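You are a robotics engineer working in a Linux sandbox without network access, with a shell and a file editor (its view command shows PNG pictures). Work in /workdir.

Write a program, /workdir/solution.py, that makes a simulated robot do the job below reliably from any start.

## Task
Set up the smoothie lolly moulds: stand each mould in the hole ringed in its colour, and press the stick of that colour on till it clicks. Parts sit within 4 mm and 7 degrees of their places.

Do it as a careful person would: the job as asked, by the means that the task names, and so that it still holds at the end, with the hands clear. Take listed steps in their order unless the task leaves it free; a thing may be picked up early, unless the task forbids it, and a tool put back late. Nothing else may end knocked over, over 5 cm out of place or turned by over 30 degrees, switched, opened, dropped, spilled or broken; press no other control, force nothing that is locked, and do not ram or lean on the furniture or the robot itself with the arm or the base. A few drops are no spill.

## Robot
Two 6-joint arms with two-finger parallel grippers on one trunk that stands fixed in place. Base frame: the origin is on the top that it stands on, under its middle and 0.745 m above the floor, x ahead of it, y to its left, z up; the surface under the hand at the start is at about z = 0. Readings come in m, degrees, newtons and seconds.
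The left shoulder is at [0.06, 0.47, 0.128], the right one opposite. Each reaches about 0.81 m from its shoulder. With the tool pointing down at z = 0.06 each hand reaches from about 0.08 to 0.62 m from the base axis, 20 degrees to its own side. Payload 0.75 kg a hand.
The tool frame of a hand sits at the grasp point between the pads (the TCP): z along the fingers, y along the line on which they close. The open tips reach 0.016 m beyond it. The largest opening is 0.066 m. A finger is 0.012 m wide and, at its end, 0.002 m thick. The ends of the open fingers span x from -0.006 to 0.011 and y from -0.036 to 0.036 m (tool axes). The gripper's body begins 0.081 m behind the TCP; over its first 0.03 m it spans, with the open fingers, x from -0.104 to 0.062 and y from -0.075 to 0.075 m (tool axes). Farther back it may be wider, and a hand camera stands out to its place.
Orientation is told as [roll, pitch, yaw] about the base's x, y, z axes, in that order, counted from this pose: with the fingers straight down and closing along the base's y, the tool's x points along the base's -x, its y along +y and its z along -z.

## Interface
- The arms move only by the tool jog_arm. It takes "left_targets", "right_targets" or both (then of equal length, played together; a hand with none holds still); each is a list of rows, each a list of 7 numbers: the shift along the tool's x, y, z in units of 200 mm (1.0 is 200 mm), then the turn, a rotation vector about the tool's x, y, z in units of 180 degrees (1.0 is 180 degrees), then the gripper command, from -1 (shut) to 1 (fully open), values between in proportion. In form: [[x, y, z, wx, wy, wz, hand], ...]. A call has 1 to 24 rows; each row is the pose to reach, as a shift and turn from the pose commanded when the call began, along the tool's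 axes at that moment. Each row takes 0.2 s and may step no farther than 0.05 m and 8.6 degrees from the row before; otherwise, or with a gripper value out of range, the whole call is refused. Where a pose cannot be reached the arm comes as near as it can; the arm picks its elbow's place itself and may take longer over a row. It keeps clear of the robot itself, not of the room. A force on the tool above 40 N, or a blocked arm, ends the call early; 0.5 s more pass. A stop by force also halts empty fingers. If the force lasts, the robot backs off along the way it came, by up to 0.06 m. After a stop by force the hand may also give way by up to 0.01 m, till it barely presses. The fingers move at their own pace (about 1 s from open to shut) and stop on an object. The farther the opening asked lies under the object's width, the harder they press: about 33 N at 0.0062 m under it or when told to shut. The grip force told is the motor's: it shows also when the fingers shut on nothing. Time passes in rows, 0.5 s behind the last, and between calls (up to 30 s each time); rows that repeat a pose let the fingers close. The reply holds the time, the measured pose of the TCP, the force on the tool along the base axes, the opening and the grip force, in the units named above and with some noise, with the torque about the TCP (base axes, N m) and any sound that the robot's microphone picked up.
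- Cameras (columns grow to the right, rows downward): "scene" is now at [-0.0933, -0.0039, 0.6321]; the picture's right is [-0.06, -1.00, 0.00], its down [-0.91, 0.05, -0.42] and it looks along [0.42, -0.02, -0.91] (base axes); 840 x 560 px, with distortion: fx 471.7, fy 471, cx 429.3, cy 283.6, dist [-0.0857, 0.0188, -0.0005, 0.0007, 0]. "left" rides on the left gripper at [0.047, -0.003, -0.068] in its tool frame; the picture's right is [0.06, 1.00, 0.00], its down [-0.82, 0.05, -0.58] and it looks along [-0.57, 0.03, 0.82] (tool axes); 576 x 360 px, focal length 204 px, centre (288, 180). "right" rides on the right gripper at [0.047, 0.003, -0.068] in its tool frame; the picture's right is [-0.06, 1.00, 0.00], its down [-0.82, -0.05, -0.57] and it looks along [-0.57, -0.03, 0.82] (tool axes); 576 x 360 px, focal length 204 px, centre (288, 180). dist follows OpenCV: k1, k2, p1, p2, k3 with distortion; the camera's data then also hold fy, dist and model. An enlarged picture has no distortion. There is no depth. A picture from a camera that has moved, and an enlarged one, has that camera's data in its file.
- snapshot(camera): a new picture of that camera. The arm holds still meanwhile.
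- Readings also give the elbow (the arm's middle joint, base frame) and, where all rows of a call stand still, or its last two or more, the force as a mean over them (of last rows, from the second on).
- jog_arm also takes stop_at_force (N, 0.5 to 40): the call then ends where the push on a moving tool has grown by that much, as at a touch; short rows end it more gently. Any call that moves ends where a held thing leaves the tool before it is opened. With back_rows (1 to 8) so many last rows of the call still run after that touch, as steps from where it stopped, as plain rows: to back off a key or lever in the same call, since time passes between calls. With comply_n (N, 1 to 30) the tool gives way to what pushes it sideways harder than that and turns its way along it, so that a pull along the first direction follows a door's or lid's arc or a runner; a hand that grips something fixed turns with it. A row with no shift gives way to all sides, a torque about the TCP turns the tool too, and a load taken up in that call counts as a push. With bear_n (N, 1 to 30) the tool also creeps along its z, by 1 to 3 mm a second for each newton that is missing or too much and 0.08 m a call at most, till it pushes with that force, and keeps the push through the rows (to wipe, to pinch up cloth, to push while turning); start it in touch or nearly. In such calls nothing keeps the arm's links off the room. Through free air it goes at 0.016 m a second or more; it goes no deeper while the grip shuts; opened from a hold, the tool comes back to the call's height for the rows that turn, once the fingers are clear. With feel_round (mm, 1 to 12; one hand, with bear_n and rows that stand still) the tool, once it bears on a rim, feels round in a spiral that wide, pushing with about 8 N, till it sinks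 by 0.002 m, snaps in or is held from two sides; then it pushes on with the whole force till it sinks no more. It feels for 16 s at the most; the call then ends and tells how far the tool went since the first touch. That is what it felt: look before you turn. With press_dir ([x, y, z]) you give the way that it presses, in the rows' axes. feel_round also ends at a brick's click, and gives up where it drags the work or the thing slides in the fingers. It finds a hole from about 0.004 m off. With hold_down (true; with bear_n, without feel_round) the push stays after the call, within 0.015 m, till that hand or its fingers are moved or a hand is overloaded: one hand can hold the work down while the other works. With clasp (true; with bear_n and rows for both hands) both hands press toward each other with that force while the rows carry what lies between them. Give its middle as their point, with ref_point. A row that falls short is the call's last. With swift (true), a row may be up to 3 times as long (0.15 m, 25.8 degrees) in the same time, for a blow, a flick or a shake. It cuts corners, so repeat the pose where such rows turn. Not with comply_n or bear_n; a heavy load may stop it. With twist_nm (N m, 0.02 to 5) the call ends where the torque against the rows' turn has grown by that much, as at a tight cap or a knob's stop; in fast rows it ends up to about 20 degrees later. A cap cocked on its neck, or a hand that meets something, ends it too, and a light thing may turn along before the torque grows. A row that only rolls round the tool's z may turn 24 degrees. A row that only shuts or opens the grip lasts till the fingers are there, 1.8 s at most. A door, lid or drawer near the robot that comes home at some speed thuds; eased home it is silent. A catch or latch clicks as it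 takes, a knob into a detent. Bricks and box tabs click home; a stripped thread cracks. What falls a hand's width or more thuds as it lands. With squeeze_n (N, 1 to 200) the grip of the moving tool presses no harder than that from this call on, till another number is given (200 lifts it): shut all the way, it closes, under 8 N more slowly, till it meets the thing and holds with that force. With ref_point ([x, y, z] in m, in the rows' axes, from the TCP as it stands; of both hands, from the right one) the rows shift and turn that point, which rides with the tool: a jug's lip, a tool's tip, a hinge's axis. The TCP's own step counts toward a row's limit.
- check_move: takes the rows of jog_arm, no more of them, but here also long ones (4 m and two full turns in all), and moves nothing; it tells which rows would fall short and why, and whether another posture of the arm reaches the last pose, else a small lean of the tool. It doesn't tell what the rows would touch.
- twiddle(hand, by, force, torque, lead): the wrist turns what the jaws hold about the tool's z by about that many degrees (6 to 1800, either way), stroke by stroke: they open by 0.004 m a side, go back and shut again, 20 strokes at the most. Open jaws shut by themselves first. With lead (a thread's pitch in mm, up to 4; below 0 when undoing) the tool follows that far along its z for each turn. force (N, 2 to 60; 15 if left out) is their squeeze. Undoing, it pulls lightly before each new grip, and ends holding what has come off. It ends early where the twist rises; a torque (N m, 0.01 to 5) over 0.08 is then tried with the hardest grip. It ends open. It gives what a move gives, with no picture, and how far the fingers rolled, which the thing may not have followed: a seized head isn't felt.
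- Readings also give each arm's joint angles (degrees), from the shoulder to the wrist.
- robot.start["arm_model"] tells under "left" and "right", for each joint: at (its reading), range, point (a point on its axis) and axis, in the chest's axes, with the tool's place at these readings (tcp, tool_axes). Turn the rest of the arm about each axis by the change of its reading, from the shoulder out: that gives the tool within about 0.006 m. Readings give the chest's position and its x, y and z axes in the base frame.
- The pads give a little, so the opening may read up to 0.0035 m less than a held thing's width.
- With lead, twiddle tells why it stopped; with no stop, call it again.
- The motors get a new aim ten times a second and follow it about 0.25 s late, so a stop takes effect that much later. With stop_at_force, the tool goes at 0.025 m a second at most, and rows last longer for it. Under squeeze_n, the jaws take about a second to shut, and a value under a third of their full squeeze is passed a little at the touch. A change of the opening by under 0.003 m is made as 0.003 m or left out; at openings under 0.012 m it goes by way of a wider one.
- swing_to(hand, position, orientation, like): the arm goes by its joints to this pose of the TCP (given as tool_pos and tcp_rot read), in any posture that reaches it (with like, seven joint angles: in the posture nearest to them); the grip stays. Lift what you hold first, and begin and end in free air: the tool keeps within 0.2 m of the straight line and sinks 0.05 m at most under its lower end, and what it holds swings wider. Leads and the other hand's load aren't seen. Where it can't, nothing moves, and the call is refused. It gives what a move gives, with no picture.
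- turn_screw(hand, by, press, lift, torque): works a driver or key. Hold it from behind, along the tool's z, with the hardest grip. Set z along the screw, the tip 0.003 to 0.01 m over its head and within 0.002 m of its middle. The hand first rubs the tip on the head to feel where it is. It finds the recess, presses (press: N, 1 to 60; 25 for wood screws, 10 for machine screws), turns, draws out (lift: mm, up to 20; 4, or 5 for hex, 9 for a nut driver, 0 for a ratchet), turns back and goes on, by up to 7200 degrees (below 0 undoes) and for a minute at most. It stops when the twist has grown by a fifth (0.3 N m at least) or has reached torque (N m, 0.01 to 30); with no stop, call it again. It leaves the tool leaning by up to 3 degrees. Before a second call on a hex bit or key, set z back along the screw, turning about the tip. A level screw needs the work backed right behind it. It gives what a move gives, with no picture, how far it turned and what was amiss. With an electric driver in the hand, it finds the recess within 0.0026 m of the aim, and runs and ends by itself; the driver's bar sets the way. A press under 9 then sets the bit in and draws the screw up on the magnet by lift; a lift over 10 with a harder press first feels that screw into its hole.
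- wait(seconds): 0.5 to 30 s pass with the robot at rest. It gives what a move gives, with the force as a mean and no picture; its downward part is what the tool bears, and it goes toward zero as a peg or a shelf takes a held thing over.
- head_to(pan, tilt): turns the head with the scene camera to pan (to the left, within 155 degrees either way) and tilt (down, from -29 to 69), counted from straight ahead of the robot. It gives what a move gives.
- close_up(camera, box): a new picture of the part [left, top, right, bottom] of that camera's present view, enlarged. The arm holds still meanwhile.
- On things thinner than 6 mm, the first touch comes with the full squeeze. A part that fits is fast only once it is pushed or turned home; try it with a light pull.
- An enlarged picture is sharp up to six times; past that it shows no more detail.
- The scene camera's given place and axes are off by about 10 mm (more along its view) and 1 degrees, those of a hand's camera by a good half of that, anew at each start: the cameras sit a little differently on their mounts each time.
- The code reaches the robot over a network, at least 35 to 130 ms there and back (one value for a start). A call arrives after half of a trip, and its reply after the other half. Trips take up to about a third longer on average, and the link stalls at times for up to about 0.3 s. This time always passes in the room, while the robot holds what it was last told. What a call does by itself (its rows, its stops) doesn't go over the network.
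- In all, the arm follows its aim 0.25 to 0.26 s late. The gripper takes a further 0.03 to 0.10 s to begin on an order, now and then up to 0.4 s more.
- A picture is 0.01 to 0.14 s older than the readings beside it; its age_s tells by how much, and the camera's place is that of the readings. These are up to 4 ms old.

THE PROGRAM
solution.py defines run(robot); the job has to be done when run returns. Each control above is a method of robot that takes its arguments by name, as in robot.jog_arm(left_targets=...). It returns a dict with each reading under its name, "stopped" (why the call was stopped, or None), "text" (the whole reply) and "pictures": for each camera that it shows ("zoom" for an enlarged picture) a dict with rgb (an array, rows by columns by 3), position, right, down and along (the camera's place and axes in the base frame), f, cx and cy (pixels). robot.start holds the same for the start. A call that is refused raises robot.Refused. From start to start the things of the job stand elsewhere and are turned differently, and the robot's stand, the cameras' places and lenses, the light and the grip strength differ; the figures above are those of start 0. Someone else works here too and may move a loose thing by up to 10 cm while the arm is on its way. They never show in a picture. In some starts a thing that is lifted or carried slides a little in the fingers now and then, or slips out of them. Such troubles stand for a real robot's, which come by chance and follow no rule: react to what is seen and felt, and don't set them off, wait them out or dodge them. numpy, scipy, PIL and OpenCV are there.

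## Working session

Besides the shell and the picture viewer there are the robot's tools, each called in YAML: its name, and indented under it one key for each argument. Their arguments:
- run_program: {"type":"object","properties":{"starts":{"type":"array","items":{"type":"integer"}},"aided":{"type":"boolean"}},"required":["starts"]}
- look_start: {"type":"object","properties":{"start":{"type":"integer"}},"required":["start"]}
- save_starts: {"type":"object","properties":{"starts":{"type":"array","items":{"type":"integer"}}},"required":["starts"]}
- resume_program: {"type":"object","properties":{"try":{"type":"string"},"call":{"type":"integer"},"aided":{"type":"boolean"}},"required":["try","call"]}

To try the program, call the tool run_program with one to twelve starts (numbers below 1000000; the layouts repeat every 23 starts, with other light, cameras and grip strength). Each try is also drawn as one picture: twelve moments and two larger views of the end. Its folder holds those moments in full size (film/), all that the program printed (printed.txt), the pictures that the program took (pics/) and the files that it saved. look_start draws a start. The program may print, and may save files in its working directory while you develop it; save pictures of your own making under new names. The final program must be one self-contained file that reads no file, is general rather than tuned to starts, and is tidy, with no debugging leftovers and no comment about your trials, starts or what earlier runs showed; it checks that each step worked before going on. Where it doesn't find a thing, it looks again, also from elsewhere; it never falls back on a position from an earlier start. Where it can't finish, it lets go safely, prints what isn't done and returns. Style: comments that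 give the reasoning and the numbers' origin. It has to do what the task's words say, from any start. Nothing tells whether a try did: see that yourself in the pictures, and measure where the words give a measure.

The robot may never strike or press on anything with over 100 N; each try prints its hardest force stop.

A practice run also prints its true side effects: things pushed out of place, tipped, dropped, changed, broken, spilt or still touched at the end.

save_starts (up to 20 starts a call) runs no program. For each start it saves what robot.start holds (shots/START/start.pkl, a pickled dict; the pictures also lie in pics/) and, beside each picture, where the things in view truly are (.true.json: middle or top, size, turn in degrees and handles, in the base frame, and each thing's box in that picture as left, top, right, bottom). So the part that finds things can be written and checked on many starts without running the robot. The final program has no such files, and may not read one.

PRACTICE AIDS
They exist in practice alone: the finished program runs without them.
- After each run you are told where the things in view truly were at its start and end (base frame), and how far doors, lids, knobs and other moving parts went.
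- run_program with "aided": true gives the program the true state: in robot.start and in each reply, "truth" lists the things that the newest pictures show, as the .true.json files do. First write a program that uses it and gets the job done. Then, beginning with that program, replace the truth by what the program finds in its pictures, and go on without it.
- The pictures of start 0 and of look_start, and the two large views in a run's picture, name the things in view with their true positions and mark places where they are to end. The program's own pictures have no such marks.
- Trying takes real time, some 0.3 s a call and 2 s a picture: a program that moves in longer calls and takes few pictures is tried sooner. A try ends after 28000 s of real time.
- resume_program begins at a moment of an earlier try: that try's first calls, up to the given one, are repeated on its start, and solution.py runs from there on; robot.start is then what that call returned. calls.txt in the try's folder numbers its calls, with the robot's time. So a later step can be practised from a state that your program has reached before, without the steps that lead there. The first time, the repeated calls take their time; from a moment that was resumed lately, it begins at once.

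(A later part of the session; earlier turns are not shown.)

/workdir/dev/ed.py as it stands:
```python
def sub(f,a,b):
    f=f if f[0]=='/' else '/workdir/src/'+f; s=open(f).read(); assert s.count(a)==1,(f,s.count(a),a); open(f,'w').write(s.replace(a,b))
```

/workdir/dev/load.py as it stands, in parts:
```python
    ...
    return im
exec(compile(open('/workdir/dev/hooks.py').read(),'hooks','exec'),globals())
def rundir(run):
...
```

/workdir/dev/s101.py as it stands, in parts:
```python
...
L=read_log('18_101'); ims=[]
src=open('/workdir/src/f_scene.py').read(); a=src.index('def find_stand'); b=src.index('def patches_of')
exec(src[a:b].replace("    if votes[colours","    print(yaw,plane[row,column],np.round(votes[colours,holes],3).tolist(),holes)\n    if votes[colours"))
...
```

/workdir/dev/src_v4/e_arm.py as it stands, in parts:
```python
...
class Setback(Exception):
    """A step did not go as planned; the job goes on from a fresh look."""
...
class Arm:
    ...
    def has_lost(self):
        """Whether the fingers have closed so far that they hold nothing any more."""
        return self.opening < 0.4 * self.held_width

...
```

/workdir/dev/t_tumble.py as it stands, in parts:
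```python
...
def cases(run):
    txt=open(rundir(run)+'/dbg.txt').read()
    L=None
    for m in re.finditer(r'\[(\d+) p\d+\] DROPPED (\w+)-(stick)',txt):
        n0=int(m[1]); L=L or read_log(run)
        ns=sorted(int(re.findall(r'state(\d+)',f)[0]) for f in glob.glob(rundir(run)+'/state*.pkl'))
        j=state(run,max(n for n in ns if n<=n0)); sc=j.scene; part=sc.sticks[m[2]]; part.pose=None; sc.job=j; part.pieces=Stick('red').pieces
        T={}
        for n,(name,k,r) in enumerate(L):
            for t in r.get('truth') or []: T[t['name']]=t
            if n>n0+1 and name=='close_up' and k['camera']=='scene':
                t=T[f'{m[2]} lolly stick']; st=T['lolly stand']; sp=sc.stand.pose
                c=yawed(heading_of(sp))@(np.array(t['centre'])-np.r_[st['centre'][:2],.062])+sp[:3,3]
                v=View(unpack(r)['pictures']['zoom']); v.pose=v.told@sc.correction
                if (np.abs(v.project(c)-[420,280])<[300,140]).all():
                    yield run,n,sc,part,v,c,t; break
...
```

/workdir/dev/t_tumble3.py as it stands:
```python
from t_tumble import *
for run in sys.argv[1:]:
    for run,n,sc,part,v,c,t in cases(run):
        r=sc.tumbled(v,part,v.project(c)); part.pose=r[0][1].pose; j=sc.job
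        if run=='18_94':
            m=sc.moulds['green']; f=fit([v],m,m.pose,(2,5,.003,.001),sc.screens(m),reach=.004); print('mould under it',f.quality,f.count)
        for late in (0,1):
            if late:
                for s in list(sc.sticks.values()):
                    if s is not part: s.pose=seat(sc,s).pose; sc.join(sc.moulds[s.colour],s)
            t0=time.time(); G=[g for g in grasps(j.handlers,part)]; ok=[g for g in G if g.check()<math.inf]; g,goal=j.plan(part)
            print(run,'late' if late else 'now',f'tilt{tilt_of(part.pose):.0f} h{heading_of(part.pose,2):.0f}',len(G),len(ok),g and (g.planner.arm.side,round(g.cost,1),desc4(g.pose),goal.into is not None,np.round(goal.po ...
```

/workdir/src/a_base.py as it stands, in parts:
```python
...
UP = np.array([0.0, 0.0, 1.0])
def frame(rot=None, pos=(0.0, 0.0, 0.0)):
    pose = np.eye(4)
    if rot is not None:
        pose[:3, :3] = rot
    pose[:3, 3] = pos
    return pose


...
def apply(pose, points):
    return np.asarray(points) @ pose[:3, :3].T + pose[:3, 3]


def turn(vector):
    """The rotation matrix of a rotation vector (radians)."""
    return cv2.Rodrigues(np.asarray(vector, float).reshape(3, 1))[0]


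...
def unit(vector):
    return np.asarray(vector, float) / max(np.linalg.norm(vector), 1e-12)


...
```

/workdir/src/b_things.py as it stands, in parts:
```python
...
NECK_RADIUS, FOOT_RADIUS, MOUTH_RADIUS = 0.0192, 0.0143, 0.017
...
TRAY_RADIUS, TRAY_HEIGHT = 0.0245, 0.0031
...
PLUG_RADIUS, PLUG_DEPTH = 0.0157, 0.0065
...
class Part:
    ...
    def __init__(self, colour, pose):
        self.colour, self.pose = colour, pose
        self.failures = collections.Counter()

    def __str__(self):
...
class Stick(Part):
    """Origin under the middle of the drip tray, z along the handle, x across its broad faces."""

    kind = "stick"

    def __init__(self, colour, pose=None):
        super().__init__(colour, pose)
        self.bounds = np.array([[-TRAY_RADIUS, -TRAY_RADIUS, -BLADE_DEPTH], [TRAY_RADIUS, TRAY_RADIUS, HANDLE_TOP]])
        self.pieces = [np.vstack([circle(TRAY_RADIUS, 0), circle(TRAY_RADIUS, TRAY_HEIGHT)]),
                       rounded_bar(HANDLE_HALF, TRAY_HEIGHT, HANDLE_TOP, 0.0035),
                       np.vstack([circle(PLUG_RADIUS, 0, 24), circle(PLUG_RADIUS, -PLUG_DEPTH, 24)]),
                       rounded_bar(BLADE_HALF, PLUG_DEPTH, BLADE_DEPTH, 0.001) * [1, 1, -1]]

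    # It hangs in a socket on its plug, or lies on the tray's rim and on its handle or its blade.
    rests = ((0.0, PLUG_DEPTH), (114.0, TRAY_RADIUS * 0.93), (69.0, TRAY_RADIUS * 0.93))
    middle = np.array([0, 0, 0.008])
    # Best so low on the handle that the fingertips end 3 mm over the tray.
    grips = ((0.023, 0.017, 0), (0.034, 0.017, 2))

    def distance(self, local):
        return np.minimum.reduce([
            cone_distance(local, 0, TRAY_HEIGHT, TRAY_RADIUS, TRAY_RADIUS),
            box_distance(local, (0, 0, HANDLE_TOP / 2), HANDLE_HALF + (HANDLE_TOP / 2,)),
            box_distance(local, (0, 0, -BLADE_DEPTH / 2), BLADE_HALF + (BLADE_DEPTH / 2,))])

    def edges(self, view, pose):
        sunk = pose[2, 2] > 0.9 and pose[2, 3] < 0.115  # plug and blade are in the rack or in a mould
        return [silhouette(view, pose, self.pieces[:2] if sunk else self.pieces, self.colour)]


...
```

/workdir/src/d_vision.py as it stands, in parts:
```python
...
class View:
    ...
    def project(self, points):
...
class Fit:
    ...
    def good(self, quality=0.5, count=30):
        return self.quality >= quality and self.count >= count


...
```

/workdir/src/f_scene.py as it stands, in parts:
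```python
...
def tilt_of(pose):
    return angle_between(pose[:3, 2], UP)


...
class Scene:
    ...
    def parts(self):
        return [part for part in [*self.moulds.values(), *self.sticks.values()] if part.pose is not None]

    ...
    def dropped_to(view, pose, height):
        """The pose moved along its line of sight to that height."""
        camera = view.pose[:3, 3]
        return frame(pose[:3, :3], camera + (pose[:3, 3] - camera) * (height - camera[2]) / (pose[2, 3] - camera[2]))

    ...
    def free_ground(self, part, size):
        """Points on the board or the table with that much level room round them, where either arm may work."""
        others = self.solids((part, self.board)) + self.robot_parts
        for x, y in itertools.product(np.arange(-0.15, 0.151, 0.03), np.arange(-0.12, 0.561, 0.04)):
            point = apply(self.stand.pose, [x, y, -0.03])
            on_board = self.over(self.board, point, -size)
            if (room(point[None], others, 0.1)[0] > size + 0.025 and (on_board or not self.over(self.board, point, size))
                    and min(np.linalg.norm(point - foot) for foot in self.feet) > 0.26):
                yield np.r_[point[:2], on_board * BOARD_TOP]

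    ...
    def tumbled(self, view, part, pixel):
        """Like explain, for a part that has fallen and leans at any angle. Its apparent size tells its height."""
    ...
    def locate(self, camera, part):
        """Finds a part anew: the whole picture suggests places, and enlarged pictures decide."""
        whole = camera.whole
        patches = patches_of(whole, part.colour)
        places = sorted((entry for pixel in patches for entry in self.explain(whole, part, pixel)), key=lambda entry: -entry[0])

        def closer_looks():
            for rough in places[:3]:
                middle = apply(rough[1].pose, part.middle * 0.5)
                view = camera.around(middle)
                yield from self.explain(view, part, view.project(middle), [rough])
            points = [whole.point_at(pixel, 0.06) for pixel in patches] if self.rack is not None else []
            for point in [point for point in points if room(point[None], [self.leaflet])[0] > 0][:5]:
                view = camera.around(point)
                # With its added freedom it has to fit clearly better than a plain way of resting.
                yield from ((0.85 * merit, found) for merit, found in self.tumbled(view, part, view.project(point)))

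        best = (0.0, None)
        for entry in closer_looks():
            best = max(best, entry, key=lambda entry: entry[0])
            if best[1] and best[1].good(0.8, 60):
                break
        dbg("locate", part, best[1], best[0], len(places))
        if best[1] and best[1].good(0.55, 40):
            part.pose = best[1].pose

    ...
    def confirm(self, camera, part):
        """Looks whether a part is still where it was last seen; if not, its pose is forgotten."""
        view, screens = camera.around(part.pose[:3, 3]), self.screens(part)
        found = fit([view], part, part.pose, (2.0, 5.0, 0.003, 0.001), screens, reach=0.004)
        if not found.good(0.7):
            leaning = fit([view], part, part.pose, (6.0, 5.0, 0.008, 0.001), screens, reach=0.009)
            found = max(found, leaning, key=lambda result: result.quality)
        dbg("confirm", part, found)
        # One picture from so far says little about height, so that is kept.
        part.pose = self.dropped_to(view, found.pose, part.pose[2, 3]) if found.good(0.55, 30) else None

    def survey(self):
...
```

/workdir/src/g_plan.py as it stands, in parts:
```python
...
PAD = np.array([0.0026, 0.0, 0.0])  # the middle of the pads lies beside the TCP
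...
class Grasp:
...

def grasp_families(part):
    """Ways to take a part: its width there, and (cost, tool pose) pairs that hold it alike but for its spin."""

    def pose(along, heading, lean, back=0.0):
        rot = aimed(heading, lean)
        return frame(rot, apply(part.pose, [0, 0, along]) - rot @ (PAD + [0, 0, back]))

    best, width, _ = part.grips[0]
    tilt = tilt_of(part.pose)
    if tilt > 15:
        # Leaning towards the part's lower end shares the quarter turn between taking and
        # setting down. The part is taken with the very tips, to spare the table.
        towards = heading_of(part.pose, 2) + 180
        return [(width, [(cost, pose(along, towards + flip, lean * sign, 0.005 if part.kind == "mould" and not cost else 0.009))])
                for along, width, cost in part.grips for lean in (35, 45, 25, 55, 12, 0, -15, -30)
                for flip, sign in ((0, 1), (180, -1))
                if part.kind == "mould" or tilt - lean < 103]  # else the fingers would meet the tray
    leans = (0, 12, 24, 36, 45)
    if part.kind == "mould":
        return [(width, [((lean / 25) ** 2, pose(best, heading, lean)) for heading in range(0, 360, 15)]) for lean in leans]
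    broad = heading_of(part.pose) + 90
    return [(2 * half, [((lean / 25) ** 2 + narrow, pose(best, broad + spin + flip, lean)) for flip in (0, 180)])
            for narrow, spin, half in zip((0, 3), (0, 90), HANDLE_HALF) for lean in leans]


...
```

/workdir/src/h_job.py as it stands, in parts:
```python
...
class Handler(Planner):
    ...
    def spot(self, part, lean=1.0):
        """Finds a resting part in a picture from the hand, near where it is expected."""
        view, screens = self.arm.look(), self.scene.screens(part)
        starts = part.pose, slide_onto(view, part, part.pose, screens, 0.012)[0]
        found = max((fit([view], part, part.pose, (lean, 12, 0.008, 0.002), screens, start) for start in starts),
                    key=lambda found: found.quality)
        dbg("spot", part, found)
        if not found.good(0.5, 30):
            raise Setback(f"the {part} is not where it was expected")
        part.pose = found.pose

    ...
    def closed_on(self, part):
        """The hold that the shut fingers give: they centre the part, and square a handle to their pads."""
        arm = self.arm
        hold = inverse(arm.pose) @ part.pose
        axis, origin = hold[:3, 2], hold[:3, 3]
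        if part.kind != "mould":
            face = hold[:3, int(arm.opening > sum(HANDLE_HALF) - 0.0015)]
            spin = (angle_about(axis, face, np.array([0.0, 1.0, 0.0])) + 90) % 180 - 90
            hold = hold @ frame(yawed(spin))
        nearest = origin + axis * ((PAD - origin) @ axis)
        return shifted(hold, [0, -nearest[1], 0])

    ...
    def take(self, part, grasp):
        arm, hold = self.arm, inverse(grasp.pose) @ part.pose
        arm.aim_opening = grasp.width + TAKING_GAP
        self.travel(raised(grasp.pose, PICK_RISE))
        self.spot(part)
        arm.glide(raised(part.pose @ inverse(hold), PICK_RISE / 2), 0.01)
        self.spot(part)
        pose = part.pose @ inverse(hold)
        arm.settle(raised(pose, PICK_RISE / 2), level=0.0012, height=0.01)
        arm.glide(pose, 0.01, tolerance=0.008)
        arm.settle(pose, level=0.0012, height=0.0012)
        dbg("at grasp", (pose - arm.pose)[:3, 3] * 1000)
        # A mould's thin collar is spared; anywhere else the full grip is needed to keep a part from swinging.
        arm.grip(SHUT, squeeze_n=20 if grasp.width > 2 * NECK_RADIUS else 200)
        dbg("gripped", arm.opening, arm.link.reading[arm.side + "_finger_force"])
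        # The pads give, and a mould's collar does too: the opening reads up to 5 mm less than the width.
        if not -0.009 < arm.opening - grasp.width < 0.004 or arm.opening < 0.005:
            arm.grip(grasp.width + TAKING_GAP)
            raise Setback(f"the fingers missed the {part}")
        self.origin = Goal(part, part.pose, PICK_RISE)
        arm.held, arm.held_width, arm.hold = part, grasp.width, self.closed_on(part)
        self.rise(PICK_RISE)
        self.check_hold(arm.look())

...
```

```bash
cd /workdir/dev; cat > /tmp/e4.py <<'E'
import sys; sys.path.insert(0,'/workdir/dev')
from ed import sub
F='f_scene.py'; G='g_plan.py'; H='h_job.py'; B='b_things.py'
sub(F,'''        best = (0.0, None)
        for entry in closer_looks():''','''        best = (0.003, None)  # a part in plain view has a merit of 0.01 to 0.05
        for entry in closer_looks():''')
sub(F,'''        # One picture from so far says little about height, so that is kept.
        part.pose = self.dropped_to(view, found.pose, part.pose[2, 3]) if found.good(0.55, 30) else None
''','''        if found.good(0.55, 30):
            # One picture from so far says little about height, so that is kept.
            part.pose = self.dropped_to(view, found.pose, part.pose[2, 3])
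        elif found.sought >= 40 or part.doubted:
            part.pose = None
''')
sub(F,'''        """Looks whether a part is still where it was last seen; if not, its pose is forgotten."""''','''        """Forgets a part's pose if it is seen not to be there, or if it is hidden and a hand has missed it there."""''')
sub(B,'''        self.failures = collections.Counter()
''','''        self.failures = collections.Counter()  # per grasp
        self.doubted = False  # whether a hand's last look for it failed
''')
sub(H,'''        if not found.good(0.5, 30):
            raise Setback(f"the {part} is not where''','''        part.doubted = not found.good(0.5, 30)
        if part.doubted:
            raise Setback(f"the {part} is not where''')
sub(B,'''    # It hangs in a socket on its plug, or lies on the tray's rim and on its handle or its blade.
    rests = ((0.0, PLUG_DEPTH), (114.0, TRAY_RADIUS * 0.93), (69.0, TRAY_RADIUS * 0.93))''','''    # It hangs in a socket on its plug, or lies on the tray's rim and on its handle.
    rests = ((0.0, PLUG_DEPTH), (109.0, TRAY_RADIUS))''')
sub(G,'''        return [(width, [(cost, pose(along, towards + flip, lean * sign, 0.005 if part.kind == "mould" and not cost else 0.009))])
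                for along, width, cost in part.grips for lean in (35, 45, 25, 55, 12, 0, -15, -30)
                for flip, sign in ((0, 1), (180, -1))
                if part.kind == "mould" or tilt - lean < 103]  # else the fingers would meet the tray
''','''        families = [(width, [(cost, pose(along, towards + flip, lean * sign, 0.005 if width > 2 * NECK_RADIUS else 0.009))])
                    for along, width, cost in part.grips for lean in (35, 45, 25, 55, 12, 0, -15, -30)
                    for flip, sign in ((0, 1), (180, -1))
                    if part.kind == "mould" or tilt - lean < 103]  # else the fingers would meet the tray
        if part.kind == "stick" and 45 < tilt < 155:
            families += [(TRAY_HEIGHT, [(4, rim_pinch(part, roll, side))]) for roll in (0, 25, -25, 50, -50) for side in (1, -1)]
        return families
''')
sub(G,'''def grasp_families(part):''','''def rim_pinch(stick, roll, side):
    """Where a fallen stick's handle is boxed in, its tray still stands out. The tips stop 2 mm short of the plug."""
    axis = stick.pose[:3, 2]
    out = turn(axis * math.radians(roll)) @ unit(UP - axis * axis[2])
    rot = np.c_[side * np.cross(out, axis), side * axis, -out]
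    return frame(rot, apply(stick.pose, [0, 0, TRAY_HEIGHT / 2]) + out * (PLUG_RADIUS + 0.002 + 0.016) - rot @ PAD)


def grasp_families(part):''')
sub('e_arm.py','''        """Whether the fingers have closed so far that they hold nothing any more."""
        return self.opening < 0.4 * self.held_width''','''        """Whether the fingers have closed so far that they hold nothing. Of a thin rim only a picture can tell."""
        return self.opening < 0.4 * self.held_width - 0.002''')
sub(H,'''        if not -0.009 < arm.opening - grasp.width < 0.004 or arm.opening < 0.005:''','''        arm.held_width = grasp.width
        if not -0.009 < arm.opening - grasp.width < 0.005 or arm.has_lost():''')
sub(H,'''arm.held, arm.held_width, arm.hold = part, grasp.width, self.closed_on(part)''','''arm.held, arm.hold = part, self.closed_on(part)''')
sub(H,'''        if part.kind != "mould":
            face''','''        if part.kind != "mould" and arm.held_width > TRAY_HEIGHT:
            face''')
sub(F,"np.arange(-0.15, 0.151, 0.03), np.arange(-0.12, 0.561, 0.04)","np.arange(-0.21, 0.151, 0.03), np.arange(-0.28, 0.561, 0.04)")
sub('/workdir/dev/t_tumble.py',"sc.job=j;","sc.job=j; [setattr(p,'doubted',False) for p in sc.parts()+[part]];")
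s=open('t_tumble3.py').read().replace("for late in (0,1):","for late in (1,):").replace("r=sc.tumbled(v,part,v.project(c)); part.pose","r=sc.tumbled(v,part,v.project(c))\n        if not r: print(run,'not found'); continue\n        print('   true',t['tilt'],round(r[0][1].quality,2),round(r[0][0],4),np.round((apply(r[0][1].pose,[0,0,-.008])-c)*1000))\n        if t['tilt']<10: continue\n        part.pose").replace("if s is not part:","if s is not part and s.pose is not None and tilt_of(s.pose)<10:").replace("round(g.cost,1),","float(round(g.cost,1)),g.width,")
open('t_tumble3.py','w').write(s)
E
python3 /tmp/e4.py; python3 t_tumble3.py 18_114 18_104 26_1012 26_1015 26_1018 26_1021 26_1023 26_1026
```

```text
   true 114 0.9 0.0287 [-1. -0.  1.]
18_114 late tilt114 h129 50 0 None 0s
   true 50 0.96 0.0242 [ 1. -1. -1.]
18_104 late tilt50 h102 54 2 ('right', 11.3, 0.017, '[ 290.6 -182.8   82.1] h-78/l-30.0', False, array([ 0.3, -0.3,  0.1]), 0) 0s
   true 0 0.86 0.022 [-0.  0.  1.]
   true 108 0.67 0.0166 [-14.  12.  23.]
26_1012 late tilt122 h81 26 4 None 0s
26_1015 not found
   true 2 0.75 0.016 [ 1.  0. -1.]
   true 147 0.87 0.0256 [-0.  0.  0.]
26_1018 late tilt147 h101 20 0 None 0s
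   true 0 0.92 0.0306 [ 0. -0. -1.]
   true 108 0.71 0.0223 [  3.  -1. -11.]
26_1021 late tilt63 h-97 6 1 ('left', 7.4, 0.0031, '[107.3 -31.8  47.5] h-187/l35.9', False, array([0.4, 0.2, 0. ]), 109) 1s
   true 96 0.93 0.0236 [-1.  0.  3.]
26_1023 late tilt97 h103 42 0 None 0s
   true 108 0.92 0.0207 [ 1. -1. -1.]
26_1026 late tilt113 h102 48 1 None 0s
   true 0 0.76 0.0115 [-0.  0.  1.]
```

```bash
cd /workdir; ls; ls src dev; wc -l src/*.py; cat dev/build.py
```

```text
dev
pics
runs
shots
solution.py
src
start0
dev:
__pycache__
all_plan.sh
all_scene.sh
b1.py
b2.py
b3.py
bench.py
build.py
c1.py
c10.py
c11.py
c12.py
c13.py
c2.py
c3.py
c4.py
c5.py
c6.py
c7.py
c8.py
c9.py
cases.py
d1.py
d2.py
d3.py
d4.py
d5.py
d6.py
d7.py
d8.py
d9.py
drops.sh
ed.py
ev.sh
ex.py
fit0.py
geo.py
hooks.py
l87.py
l88.py
load.py
m0.png
m1.png
m2.png
m3.png
m87.py
m88.py
mont.py
plot.py
s101.py
shape.py
shape2.py
shape3.py
shape4.py
show.py
src_v1
src_v2
src_v3
src_v4
stiff.py
t.png
t2.png
t_dims.py
t_hold.py
t_light.py
t_light2.py
t_plan.py
t_relay.py
t_scene.py
t_track.py
t_tumble.py
t_tumble2.py
t_tumble3.py
tile.py
x_drop.py
x_off.py
x_push.py

src:
__pycache__
a_base.py
b_things.py
c_kin.py
d_vision.py
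e_arm.py
f_scene.py
g_plan.py
h_job.py
i_job.py
    76 src/a_base.py
   265 src/b_things.py
    65 src/c_kin.py
   275 src/d_vision.py
   273 src/e_arm.py
   363 src/f_scene.py
   304 src/g_plan.py
   260 src/h_job.py
   155 src/i_job.py
  2036 total
import glob,sys,re
s=''.join(open(f).read() for f in sorted(glob.glob('/workdir/src/*.py')))
if 'final' in sys.argv: s=re.sub(r'(?m)^ *dbg\(.*\n','',s)
else: s+=open('/workdir/dev/hooks.py').read()+''.join(open(f).read() for f in sys.argv[1:])
compile(s,'solution.py','exec'); open('/workdir/solution.py','w').write(s); print(len(s.split('\n')),'lines')
```

```bash
cd /workdir; cat src/a_base.py src/b_things.py src/c_kin.py
```

```text
import collections
import itertools
import math
import re

import cv2
import numpy as np
from scipy.optimize import least_squares, linear_sum_assignment
from scipy.spatial.transform import Rotation


# --------------------------------------------------------------------------
# Poses are 4 x 4 matrices; a_b takes coordinates in frame b to frame a.
# --------------------------------------------------------------------------

UP = np.array([0.0, 0.0, 1.0])


def frame(rot=None, pos=(0.0, 0.0, 0.0)):
    pose = np.eye(4)
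    if rot is not None:
        pose[:3, :3] = rot
    pose[:3, 3] = pos
    return pose


def inverse(pose):
    return frame(pose[:3, :3].T, -pose[:3, :3].T @ pose[:3, 3])


def squared(pose):
    """The pose with its axes made square again; rounding errors grow when poses are chained over and over."""
    u, _, v = np.linalg.svd(pose[:3, :3])
    return frame(u @ v, pose[:3, 3])


def apply(pose, points):
    return np.asarray(points) @ pose[:3, :3].T + pose[:3, 3]


def turn(vector):
    """The rotation matrix of a rotation vector (radians)."""
    return cv2.Rodrigues(np.asarray(vector, float).reshape(3, 1))[0]


def turn_vector(rot):
    return Rotation.from_matrix(rot).as_rotvec()


def unit(vector):
    return np.asarray(vector, float) / max(np.linalg.norm(vector), 1e-12)


def angle_between(a, b):
    return math.degrees(math.acos(np.clip(unit(a) @ unit(b), -1.0, 1.0)))


def swing(a, b):
    """The smallest rotation that takes direction a to direction b."""
    axis = np.cross(a, b)
    if np.linalg.norm(axis) < 1e-9:
        axis = np.cross(a, [0.6, 0.8, 0.0])
    return turn(unit(axis) * math.radians(angle_between(a, b)))


def yawed(degrees):
    return turn(UP * math.radians(degrees))


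def shifted(pose, shift):
    return frame(pose[:3, :3], pose[:3, 3] + shift)


def circle(radius, z, count=48):
    a = np.arange(count) * 2 * math.pi / count
    return np.c_[radius * np.cos(a), radius * np.sin(a), np.full(count, z)]


# --------------------------------------------------------------------------
# The things of the job. Sizes are in metres, measured in enlarged pictures.
# --------------------------------------------------------------------------

BOARD_TOP = 0.012
BOARD_HALF = (0.13, 0.31)
LEAFLET_HALF_WIDTH, LEAFLET_LENGTH, LEAFLET_LEAN = 0.21, 0.303, 29.2
STAND_TOP, STAND_FLOOR = 0.062, 0.018
STAND_HALF = (0.070, 0.106)
HOLES = 0.068 * np.array([(row, column, 0) for row in (-0.5, 0.5) for column in (-1, 0, 1)])
RING_RADIUS, RING_WIDTH = 0.0255, 0.007

MOULD_LENGTH = 0.086
COLLAR_RADIUS, COLLAR_HEIGHT = 0.0212, 0.007
NECK_RADIUS, FOOT_RADIUS, MOUTH_RADIUS = 0.0192, 0.0143, 0.017
FLOOR_RADIUS, FLOOR_DEPTH = 0.01215, 0.083

TRAY_RADIUS, TRAY_HEIGHT = 0.0245, 0.0031
HANDLE_HALF, HANDLE_TOP = (0.0057, 0.0085), 0.0445
PLUG_RADIUS, PLUG_DEPTH = 0.0157, 0.0065
BLADE_HALF, BLADE_DEPTH = (0.001, 0.0053), 0.0605
RACK_TOP, RACK_MARGIN = 0.077, 0.032


def box_distance(points, centre, half):
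    beyond = np.abs(points - centre) - half
    return np.linalg.norm(np.maximum(beyond, 0), axis=1) + np.minimum(beyond.max(axis=1), 0)


def cone_distance(points, low, high, low_radius, high_radius):
    z = points[:, 2]
    radial = np.hypot(points[:, 0], points[:, 1]) - np.interp(z, (low, high), (low_radius, high_radius))
    axial = np.maximum(low - z, z - high)
    return np.hypot(np.maximum(radial, 0), np.maximum(axial, 0)) + np.minimum(np.maximum(radial, axial), 0)


def room(points, things, enough=0.03):
    """Each point's distance to the nearest of the things, up to what is enough."""
    enough = np.broadcast_to(enough, len(points))[:, None]
    distance = enough[:, 0].copy()
    for thing in things:
        local = (points - thing.pose[:3, 3]) @ thing.pose[:3, :3]
        near = ((local > thing.bounds[0] - enough) & (local < thing.bounds[1] + enough)).all(axis=1)
        if near.any():
            distance[near] = np.minimum(distance[near], thing.distance(local[near]))
    return distance


def rounded_bar(half, low, high, radius):
    """Corner points of a bar along z whose long edges and top are rounded."""
    points = []
    for z, shrink in ((low, 0), (high - radius, 0), (high - 0.3 * radius, 0.3 * radius), (high, radius)):
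        arc = circle(radius - shrink, z, 16)
        side = np.sign(circle(1, 0, 16) + circle(1, 0, 16)[np.r_[1:16, 0]])
        points.append(arc + side * [half[0] - radius, half[1] - radius, 0])
    return np.vstack(points)


class Block:
    """A plain box that the hands keep clear of."""

    def __init__(self, pose, low, high):
        self.pose, self.bounds = pose, np.array([low, high])

    def distance(self, local):
        return box_distance(local, self.bounds.mean(axis=0), (self.bounds[1] - self.bounds[0]) / 2)


class Sheet(Block):
    """A block with a pale rectangular face: the drying board or the leaflet."""

    def __init__(self, pose, low, high, face):
        super().__init__(pose, low, high)
        self.face = np.array(face, float)

    def edges(self, view, pose):
        return [silhouette(view, pose, [self.face], "paper", 6.0)]


def board_at(pose):
    """Origin on the table under its middle."""
    x, y = BOARD_HALF
    return Sheet(pose, (-x, -y, -0.02), (x, y, BOARD_TOP),
                 [(i * x, j * y, z) for i in (-1, 1) for j in (-1, 1) for z in (0.004, BOARD_TOP)])


def leaflet_at(pose):
    """Origin in the middle of its lower edge, z up its face, x to its back, where its prop is."""
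    y = LEAFLET_HALF_WIDTH
    return Sheet(pose, (-0.002, -y, -0.1), (0.2, y, LEAFLET_LENGTH),
                 [(0, j * y, z) for j in (-1, 1) for z in (0.003, LEAFLET_LENGTH)])


class Post:
    """An upright round part of the robot that the hands keep clear of."""

    def __init__(self, pose, radius, height):
        self.pose, self.bounds = pose, np.array([[-radius, -radius, 0], [radius, radius, height]])

    def distance(self, local):
        return cone_distance(local, 0, self.bounds[1, 2], self.bounds[1, 0], self.bounds[1, 0])


class Stand(Block):
    """Origin in the middle of the top plate, y along the rows of holes."""

    def __init__(self, pose):
        super().__init__(pose, (-STAND_HALF[0], -STAND_HALF[1], BOARD_TOP - STAND_TOP), STAND_HALF + (0,))
        self.votes, self.holes = np.zeros((6, 6)), {}

    def read_colours(self, view, pose):
        """Gives each colour a hole. Glare can hide a ring or turn orange to yellow, so every picture has a vote."""
        bands = apply(pose, HOLES[:, None] + circle(RING_RADIUS - RING_WIDTH / 2, 0))
        self.votes += [(view.sample(colour, view.project(bands)) * view.shows(bands)).mean(axis=1) for colour in COLOURS]
        self.holes = dict(zip(COLOURS, HOLES[linear_sum_assignment(-self.votes)[1]]))

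    def edges(self, view, pose):
        rings = [silhouette(view, pose, [circle(RING_RADIUS, 0) + hole], colour, 4.0) for colour, hole in self.holes.items()]
        return [ring.only(view.sample("glare", view.project(ring.points)) < 0.5) for ring in rings]


class Part:
    """A mould or a stick. Its pose is None while it is not known."""

    kind = None

    def __init__(self, colour, pose):
        self.colour, self.pose = colour, pose
        self.failures = collections.Counter()  # per grasp
        self.doubted = False  # whether a hand's last look for it failed

    def __str__(self):
        return f"{self.colour} {self.kind}"


class Mould(Part):
    """Origin in the middle of the mouth, z out of the mouth."""

    kind = "mould"

    def __init__(self, colour, pose=None):
        super().__init__(colour, pose)
        self.bounds = np.array([[-COLLAR_RADIUS, -COLLAR_RADIUS, -MOULD_LENGTH], [COLLAR_RADIUS, COLLAR_RADIUS, 0]])
        self.pieces = [np.vstack([circle(COLLAR_RADIUS, 0), circle(COLLAR_RADIUS, -COLLAR_HEIGHT)]),
                       np.vstack([circle(NECK_RADIUS, -COLLAR_HEIGHT), circle(FOOT_RADIUS, -MOULD_LENGTH)])]

    # Ways to rest on a level surface: the axis's angle from upright and the origin's height.
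    # On its side it lies on its collar and its foot, so the taper lifts the mouth by 5 degrees.
    rests = ((0.0, MOULD_LENGTH), (85.0, COLLAR_RADIUS + 0.0004))
    middle = np.array([0, 0, -0.04])
    # Places along the axis, the width there and a cost: on the taper, far from its weight, it may swing.
    grips = ((-0.006, 0.042, 0), (-0.035, 0.035, 1), (-0.055, 0.032, 4))

    def distance(self, local):
        return cone_distance(local, -MOULD_LENGTH, 0, FOOT_RADIUS, COLLAR_RADIUS + 0.0005)

    def edges(self, view, pose):
        edges = [silhouette(view, pose, self.pieces, self.colour, glossy=True)]
        if angle_between(view.pose[:3, 3] - pose[:3, 3], pose[:3, 2]) < 72:
            points, normals, mouth = rim_of(view, apply(pose, circle(MOUTH_RADIUS, 0)), 3.0)
            edges.append(Edge(points, -normals, self.colour, shade=True))
            # Seen along its axis, only the dark floor within tells how it leans.
            points, normals, _ = rim_of(view, apply(pose, circle(FLOOR_RADIUS, -FLOOR_DEPTH)), 2.0)
            edges.append(Edge(points, -normals, self.colour, shade=True).only(within(mouth, view.project(points), -4)))
        return edges


class Stick(Part):
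    """Origin under the middle of the drip tray, z along the handle, x across its broad faces."""

    kind = "stick"

    def __init__(self, colour, pose=None):
        super().__init__(colour, pose)
        self.bounds = np.array([[-TRAY_RADIUS, -TRAY_RADIUS, -BLADE_DEPTH], [TRAY_RADIUS, TRAY_RADIUS, HANDLE_TOP]])
        self.pieces = [np.vstack([circle(TRAY_RADIUS, 0), circle(TRAY_RADIUS, TRAY_HEIGHT)]),
                       rounded_bar(HANDLE_HALF, TRAY_HEIGHT, HANDLE_TOP, 0.0035),
                       np.vstack([circle(PLUG_RADIUS, 0, 24), circle(PLUG_RADIUS, -PLUG_DEPTH, 24)]),
                       rounded_bar(BLADE_HALF, PLUG_DEPTH, BLADE_DEPTH, 0.001) * [1, 1, -1]]

    # It hangs in a socket on its plug, or lies on the tray's rim and on its handle.
    rests = ((0.0, PLUG_DEPTH), (109.0, TRAY_RADIUS))
    middle = np.array([0, 0, 0.008])
    # Best so low on the handle that the fingertips end 3 mm over the tray.
    grips = ((0.023, 0.017, 0), (0.034, 0.017, 2))

    def distance(self, local):
        return np.minimum.reduce([
            cone_distance(local, 0, TRAY_HEIGHT, TRAY_RADIUS, TRAY_RADIUS),
            box_distance(local, (0, 0, HANDLE_TOP / 2), HANDLE_HALF + (HANDLE_TOP / 2,)),
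            box_distance(local, (0, 0, -BLADE_DEPTH / 2), BLADE_HALF + (BLADE_DEPTH / 2,))])

    def edges(self, view, pose):
        sunk = pose[2, 2] > 0.9 and pose[2, 3] < 0.115  # plug and blade are in the rack or in a mould
        return [silhouette(view, pose, self.pieces[:2] if sunk else self.pieces, self.colour)]


class Lolly(Mould):
    """A mould with its stick clicked on: it stands like the one and is taken like the other."""

    kind, grips = "lolly", Stick.grips
    rests = ((0.0, MOULD_LENGTH), (83.0, TRAY_RADIUS))
    middle = np.array([0, 0, -0.025])

    def __init__(self, mould, stick):
        super().__init__(mould.colour, stick.pose)
        self.members = mould, stick
        self.bounds = np.array([[-TRAY_RADIUS, -TRAY_RADIUS, -MOULD_LENGTH], stick.bounds[1]])
        self.pieces = mould.pieces + stick.pieces[:2]

    def distance(self, local):
        return np.minimum(*(member.distance(local) for member in self.members))

    def edges(self, view, pose):
        return [silhouette(view, pose, self.pieces, self.colour, glossy=True)]


class Pinched:
    """A held part as it looks: the grip presses a mould's thin wall oval, by 3.5 % each way."""

    def __init__(self, part, hold):
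        closing = unit(hold[1, :3] * [1, 1, 0])
        across = np.cross(closing, UP)
        give = 0.035 * (part.kind == "mould")
        self.part, self.shape = part, frame(np.eye(3) + give * (np.outer(across, across) - np.outer(closing, closing)))

    def edges(self, view, pose):
        return self.part.edges(view, pose @ self.shape)


class Outline:
    """Edges as they were seen from one side, to be sought nearby as one piece."""

    def __init__(self, pose, edges):
        self.pose, self.seen = pose, edges

    def edges(self, view, pose):
        motion = pose @ inverse(self.pose)
        return [Edge(apply(motion, edge.points), edge.normals, edge.tint, edge.shade) for edge in self.seen]


class Fingers:
    """The open fingertips as the hand's camera sees them, in the tool's frame."""

    def __init__(self, opening):
        # Per finger: the flank's ridge, the end of the tip, and the far edge of the gripping face.
        near, far = np.array([0.0077, opening / 2, 0.0163]), np.array([-0.0021, opening / 2, 0.0163])
        ridge, face = np.array([0.205, 0.424, -1]), np.array([-0.356, 0.097, -1])
        corner = near + [0, 0.002, 0]
        lines = [np.linspace(corner + 0.002 * ridge, corner + 0.028 * ridge, 24),
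                 np.linspace(0.85 * near + 0.15 * far, 0.15 * near + 0.85 * far, 8),
                 np.linspace(far + 0.002 * face, far + 0.04 * face, 24)]
        body = np.array([near, far, corner, corner + 0.065 * ridge, far + 0.07 * face,
                         corner + 0.065 * ridge + [-0.03, 0.05, 0]])
        self.lines = lines + [line * [1, -1, 1] for line in lines]
        self.bodies = [body, body * [1, -1, 1]]

    def edges(self, view, pose):
        normals = []
        for line, side in zip(self.lines, (1, -1, -1, -1, 1, 1)):
            ends = view.project(apply(pose, line[[0, -1]]))
            normals.append(np.tile(unit(ends[1] - ends[0])[::-1] * [side, -side], (len(line), 1)))
        return [Edge(apply(pose, np.vstack(self.lines)), np.vstack(normals), "dark")]


# --------------------------------------------------------------------------
# The arm's geometry, from robot.start["arm_model"].
# --------------------------------------------------------------------------

def angle_about(axis, a, b):
    """The turn about the axis, in degrees, that takes a to the side of b."""
    sine = (axis[0] * (a[1] * b[2] - a[2] * b[1]) + axis[1] * (a[2] * b[0] - a[0] * b[2])
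            + axis[2] * (a[0] * b[1] - a[1] * b[0]))
    return math.degrees(math.atan2(sine, a @ b - (a @ axis) * (b @ axis)))


class Chain:
    """Forward and inverse kinematics of one arm, in degrees."""

    def __init__(self, model, chest):
        self.used = [i for i, axis in enumerate(model["axis"]) if np.linalg.norm(axis) > 0.5]
        self.at = np.array(model["at"])[self.used]
        self.limits = np.array(model["range"])[self.used]
        self.points = apply(chest, np.array(model["point"])[self.used])
        self.axes = np.array([chest[:3, :3] @ unit(model["axis"][i]) for i in self.used])
        self.tool = chest @ squared(frame(np.array(model["tool_axes"]).T, model["tcp"]))

    def turned(self, joint, degrees):
        return turn(self.axes[joint] * math.radians(degrees))

    def forward(self, joints):
        """The tool's pose, and each joint's point and axis."""
        pose = np.eye(4)
        points, axes = np.empty((6, 3)), np.empty((6, 3))
        for i, change in enumerate(joints - self.at):
            points[i], axes[i] = apply(pose, self.points[i]), pose[:3, :3] @ self.axes[i]
            rot = self.turned(i, change)
            pose = pose @ frame(rot, self.points[i] - rot @ self.points[i])
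        return pose @ self.tool, points, axes

    def pose(self, joints):
        return self.forward(joints)[0]

    def solve(self, target):
        """The joints for a pose, elbow up and wrist bent down as at the start; None if out of reach.

        The last three axes meet in the wrist, so its place fixes the first three joints.
        """
        shoulder, elbow, wrist = self.points[[1, 2, 4]]
        motion = target @ inverse(self.tool)
        goal = apply(motion, wrist) - shoulder
        upper, fore = elbow - shoulder, wrist - elbow
        cosine = (goal @ goal - upper @ upper - fore @ fore) / (2 * math.sqrt((upper @ upper) * (fore @ fore)))
        if abs(cosine) >= 1:
            return None
        bend = angle_about(self.axes[2], upper, fore)
        waist = angle_about(self.axes[0], wrist - shoulder, goal)
        fold = math.copysign(math.degrees(math.acos(cosine)), bend) - bend
        first, third = self.turned(0, waist), self.turned(2, fold)
        lift = angle_about(self.axes[1], upper + third @ fore, first.T @ goal)
        rest = (first @ self.turned(1, lift) @ third).T @ motion[:3, :3]
        roll_axis, pitch_axis, spin_axis = self.axes[3:]
        pointing = rest @ spin_axis
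        pitch = angle_between(roll_axis, pointing) - angle_about(pitch_axis, roll_axis, spin_axis)
        fifth = self.turned(4, pitch)
        roll = angle_about(roll_axis, fifth @ spin_axis, pointing)
        spin = angle_about(spin_axis, pitch_axis, (self.turned(3, roll) @ fifth).T @ rest @ pitch_axis)
        return (self.at + [waist, lift, fold, roll, pitch, spin] + 180) % 360 - 180
```

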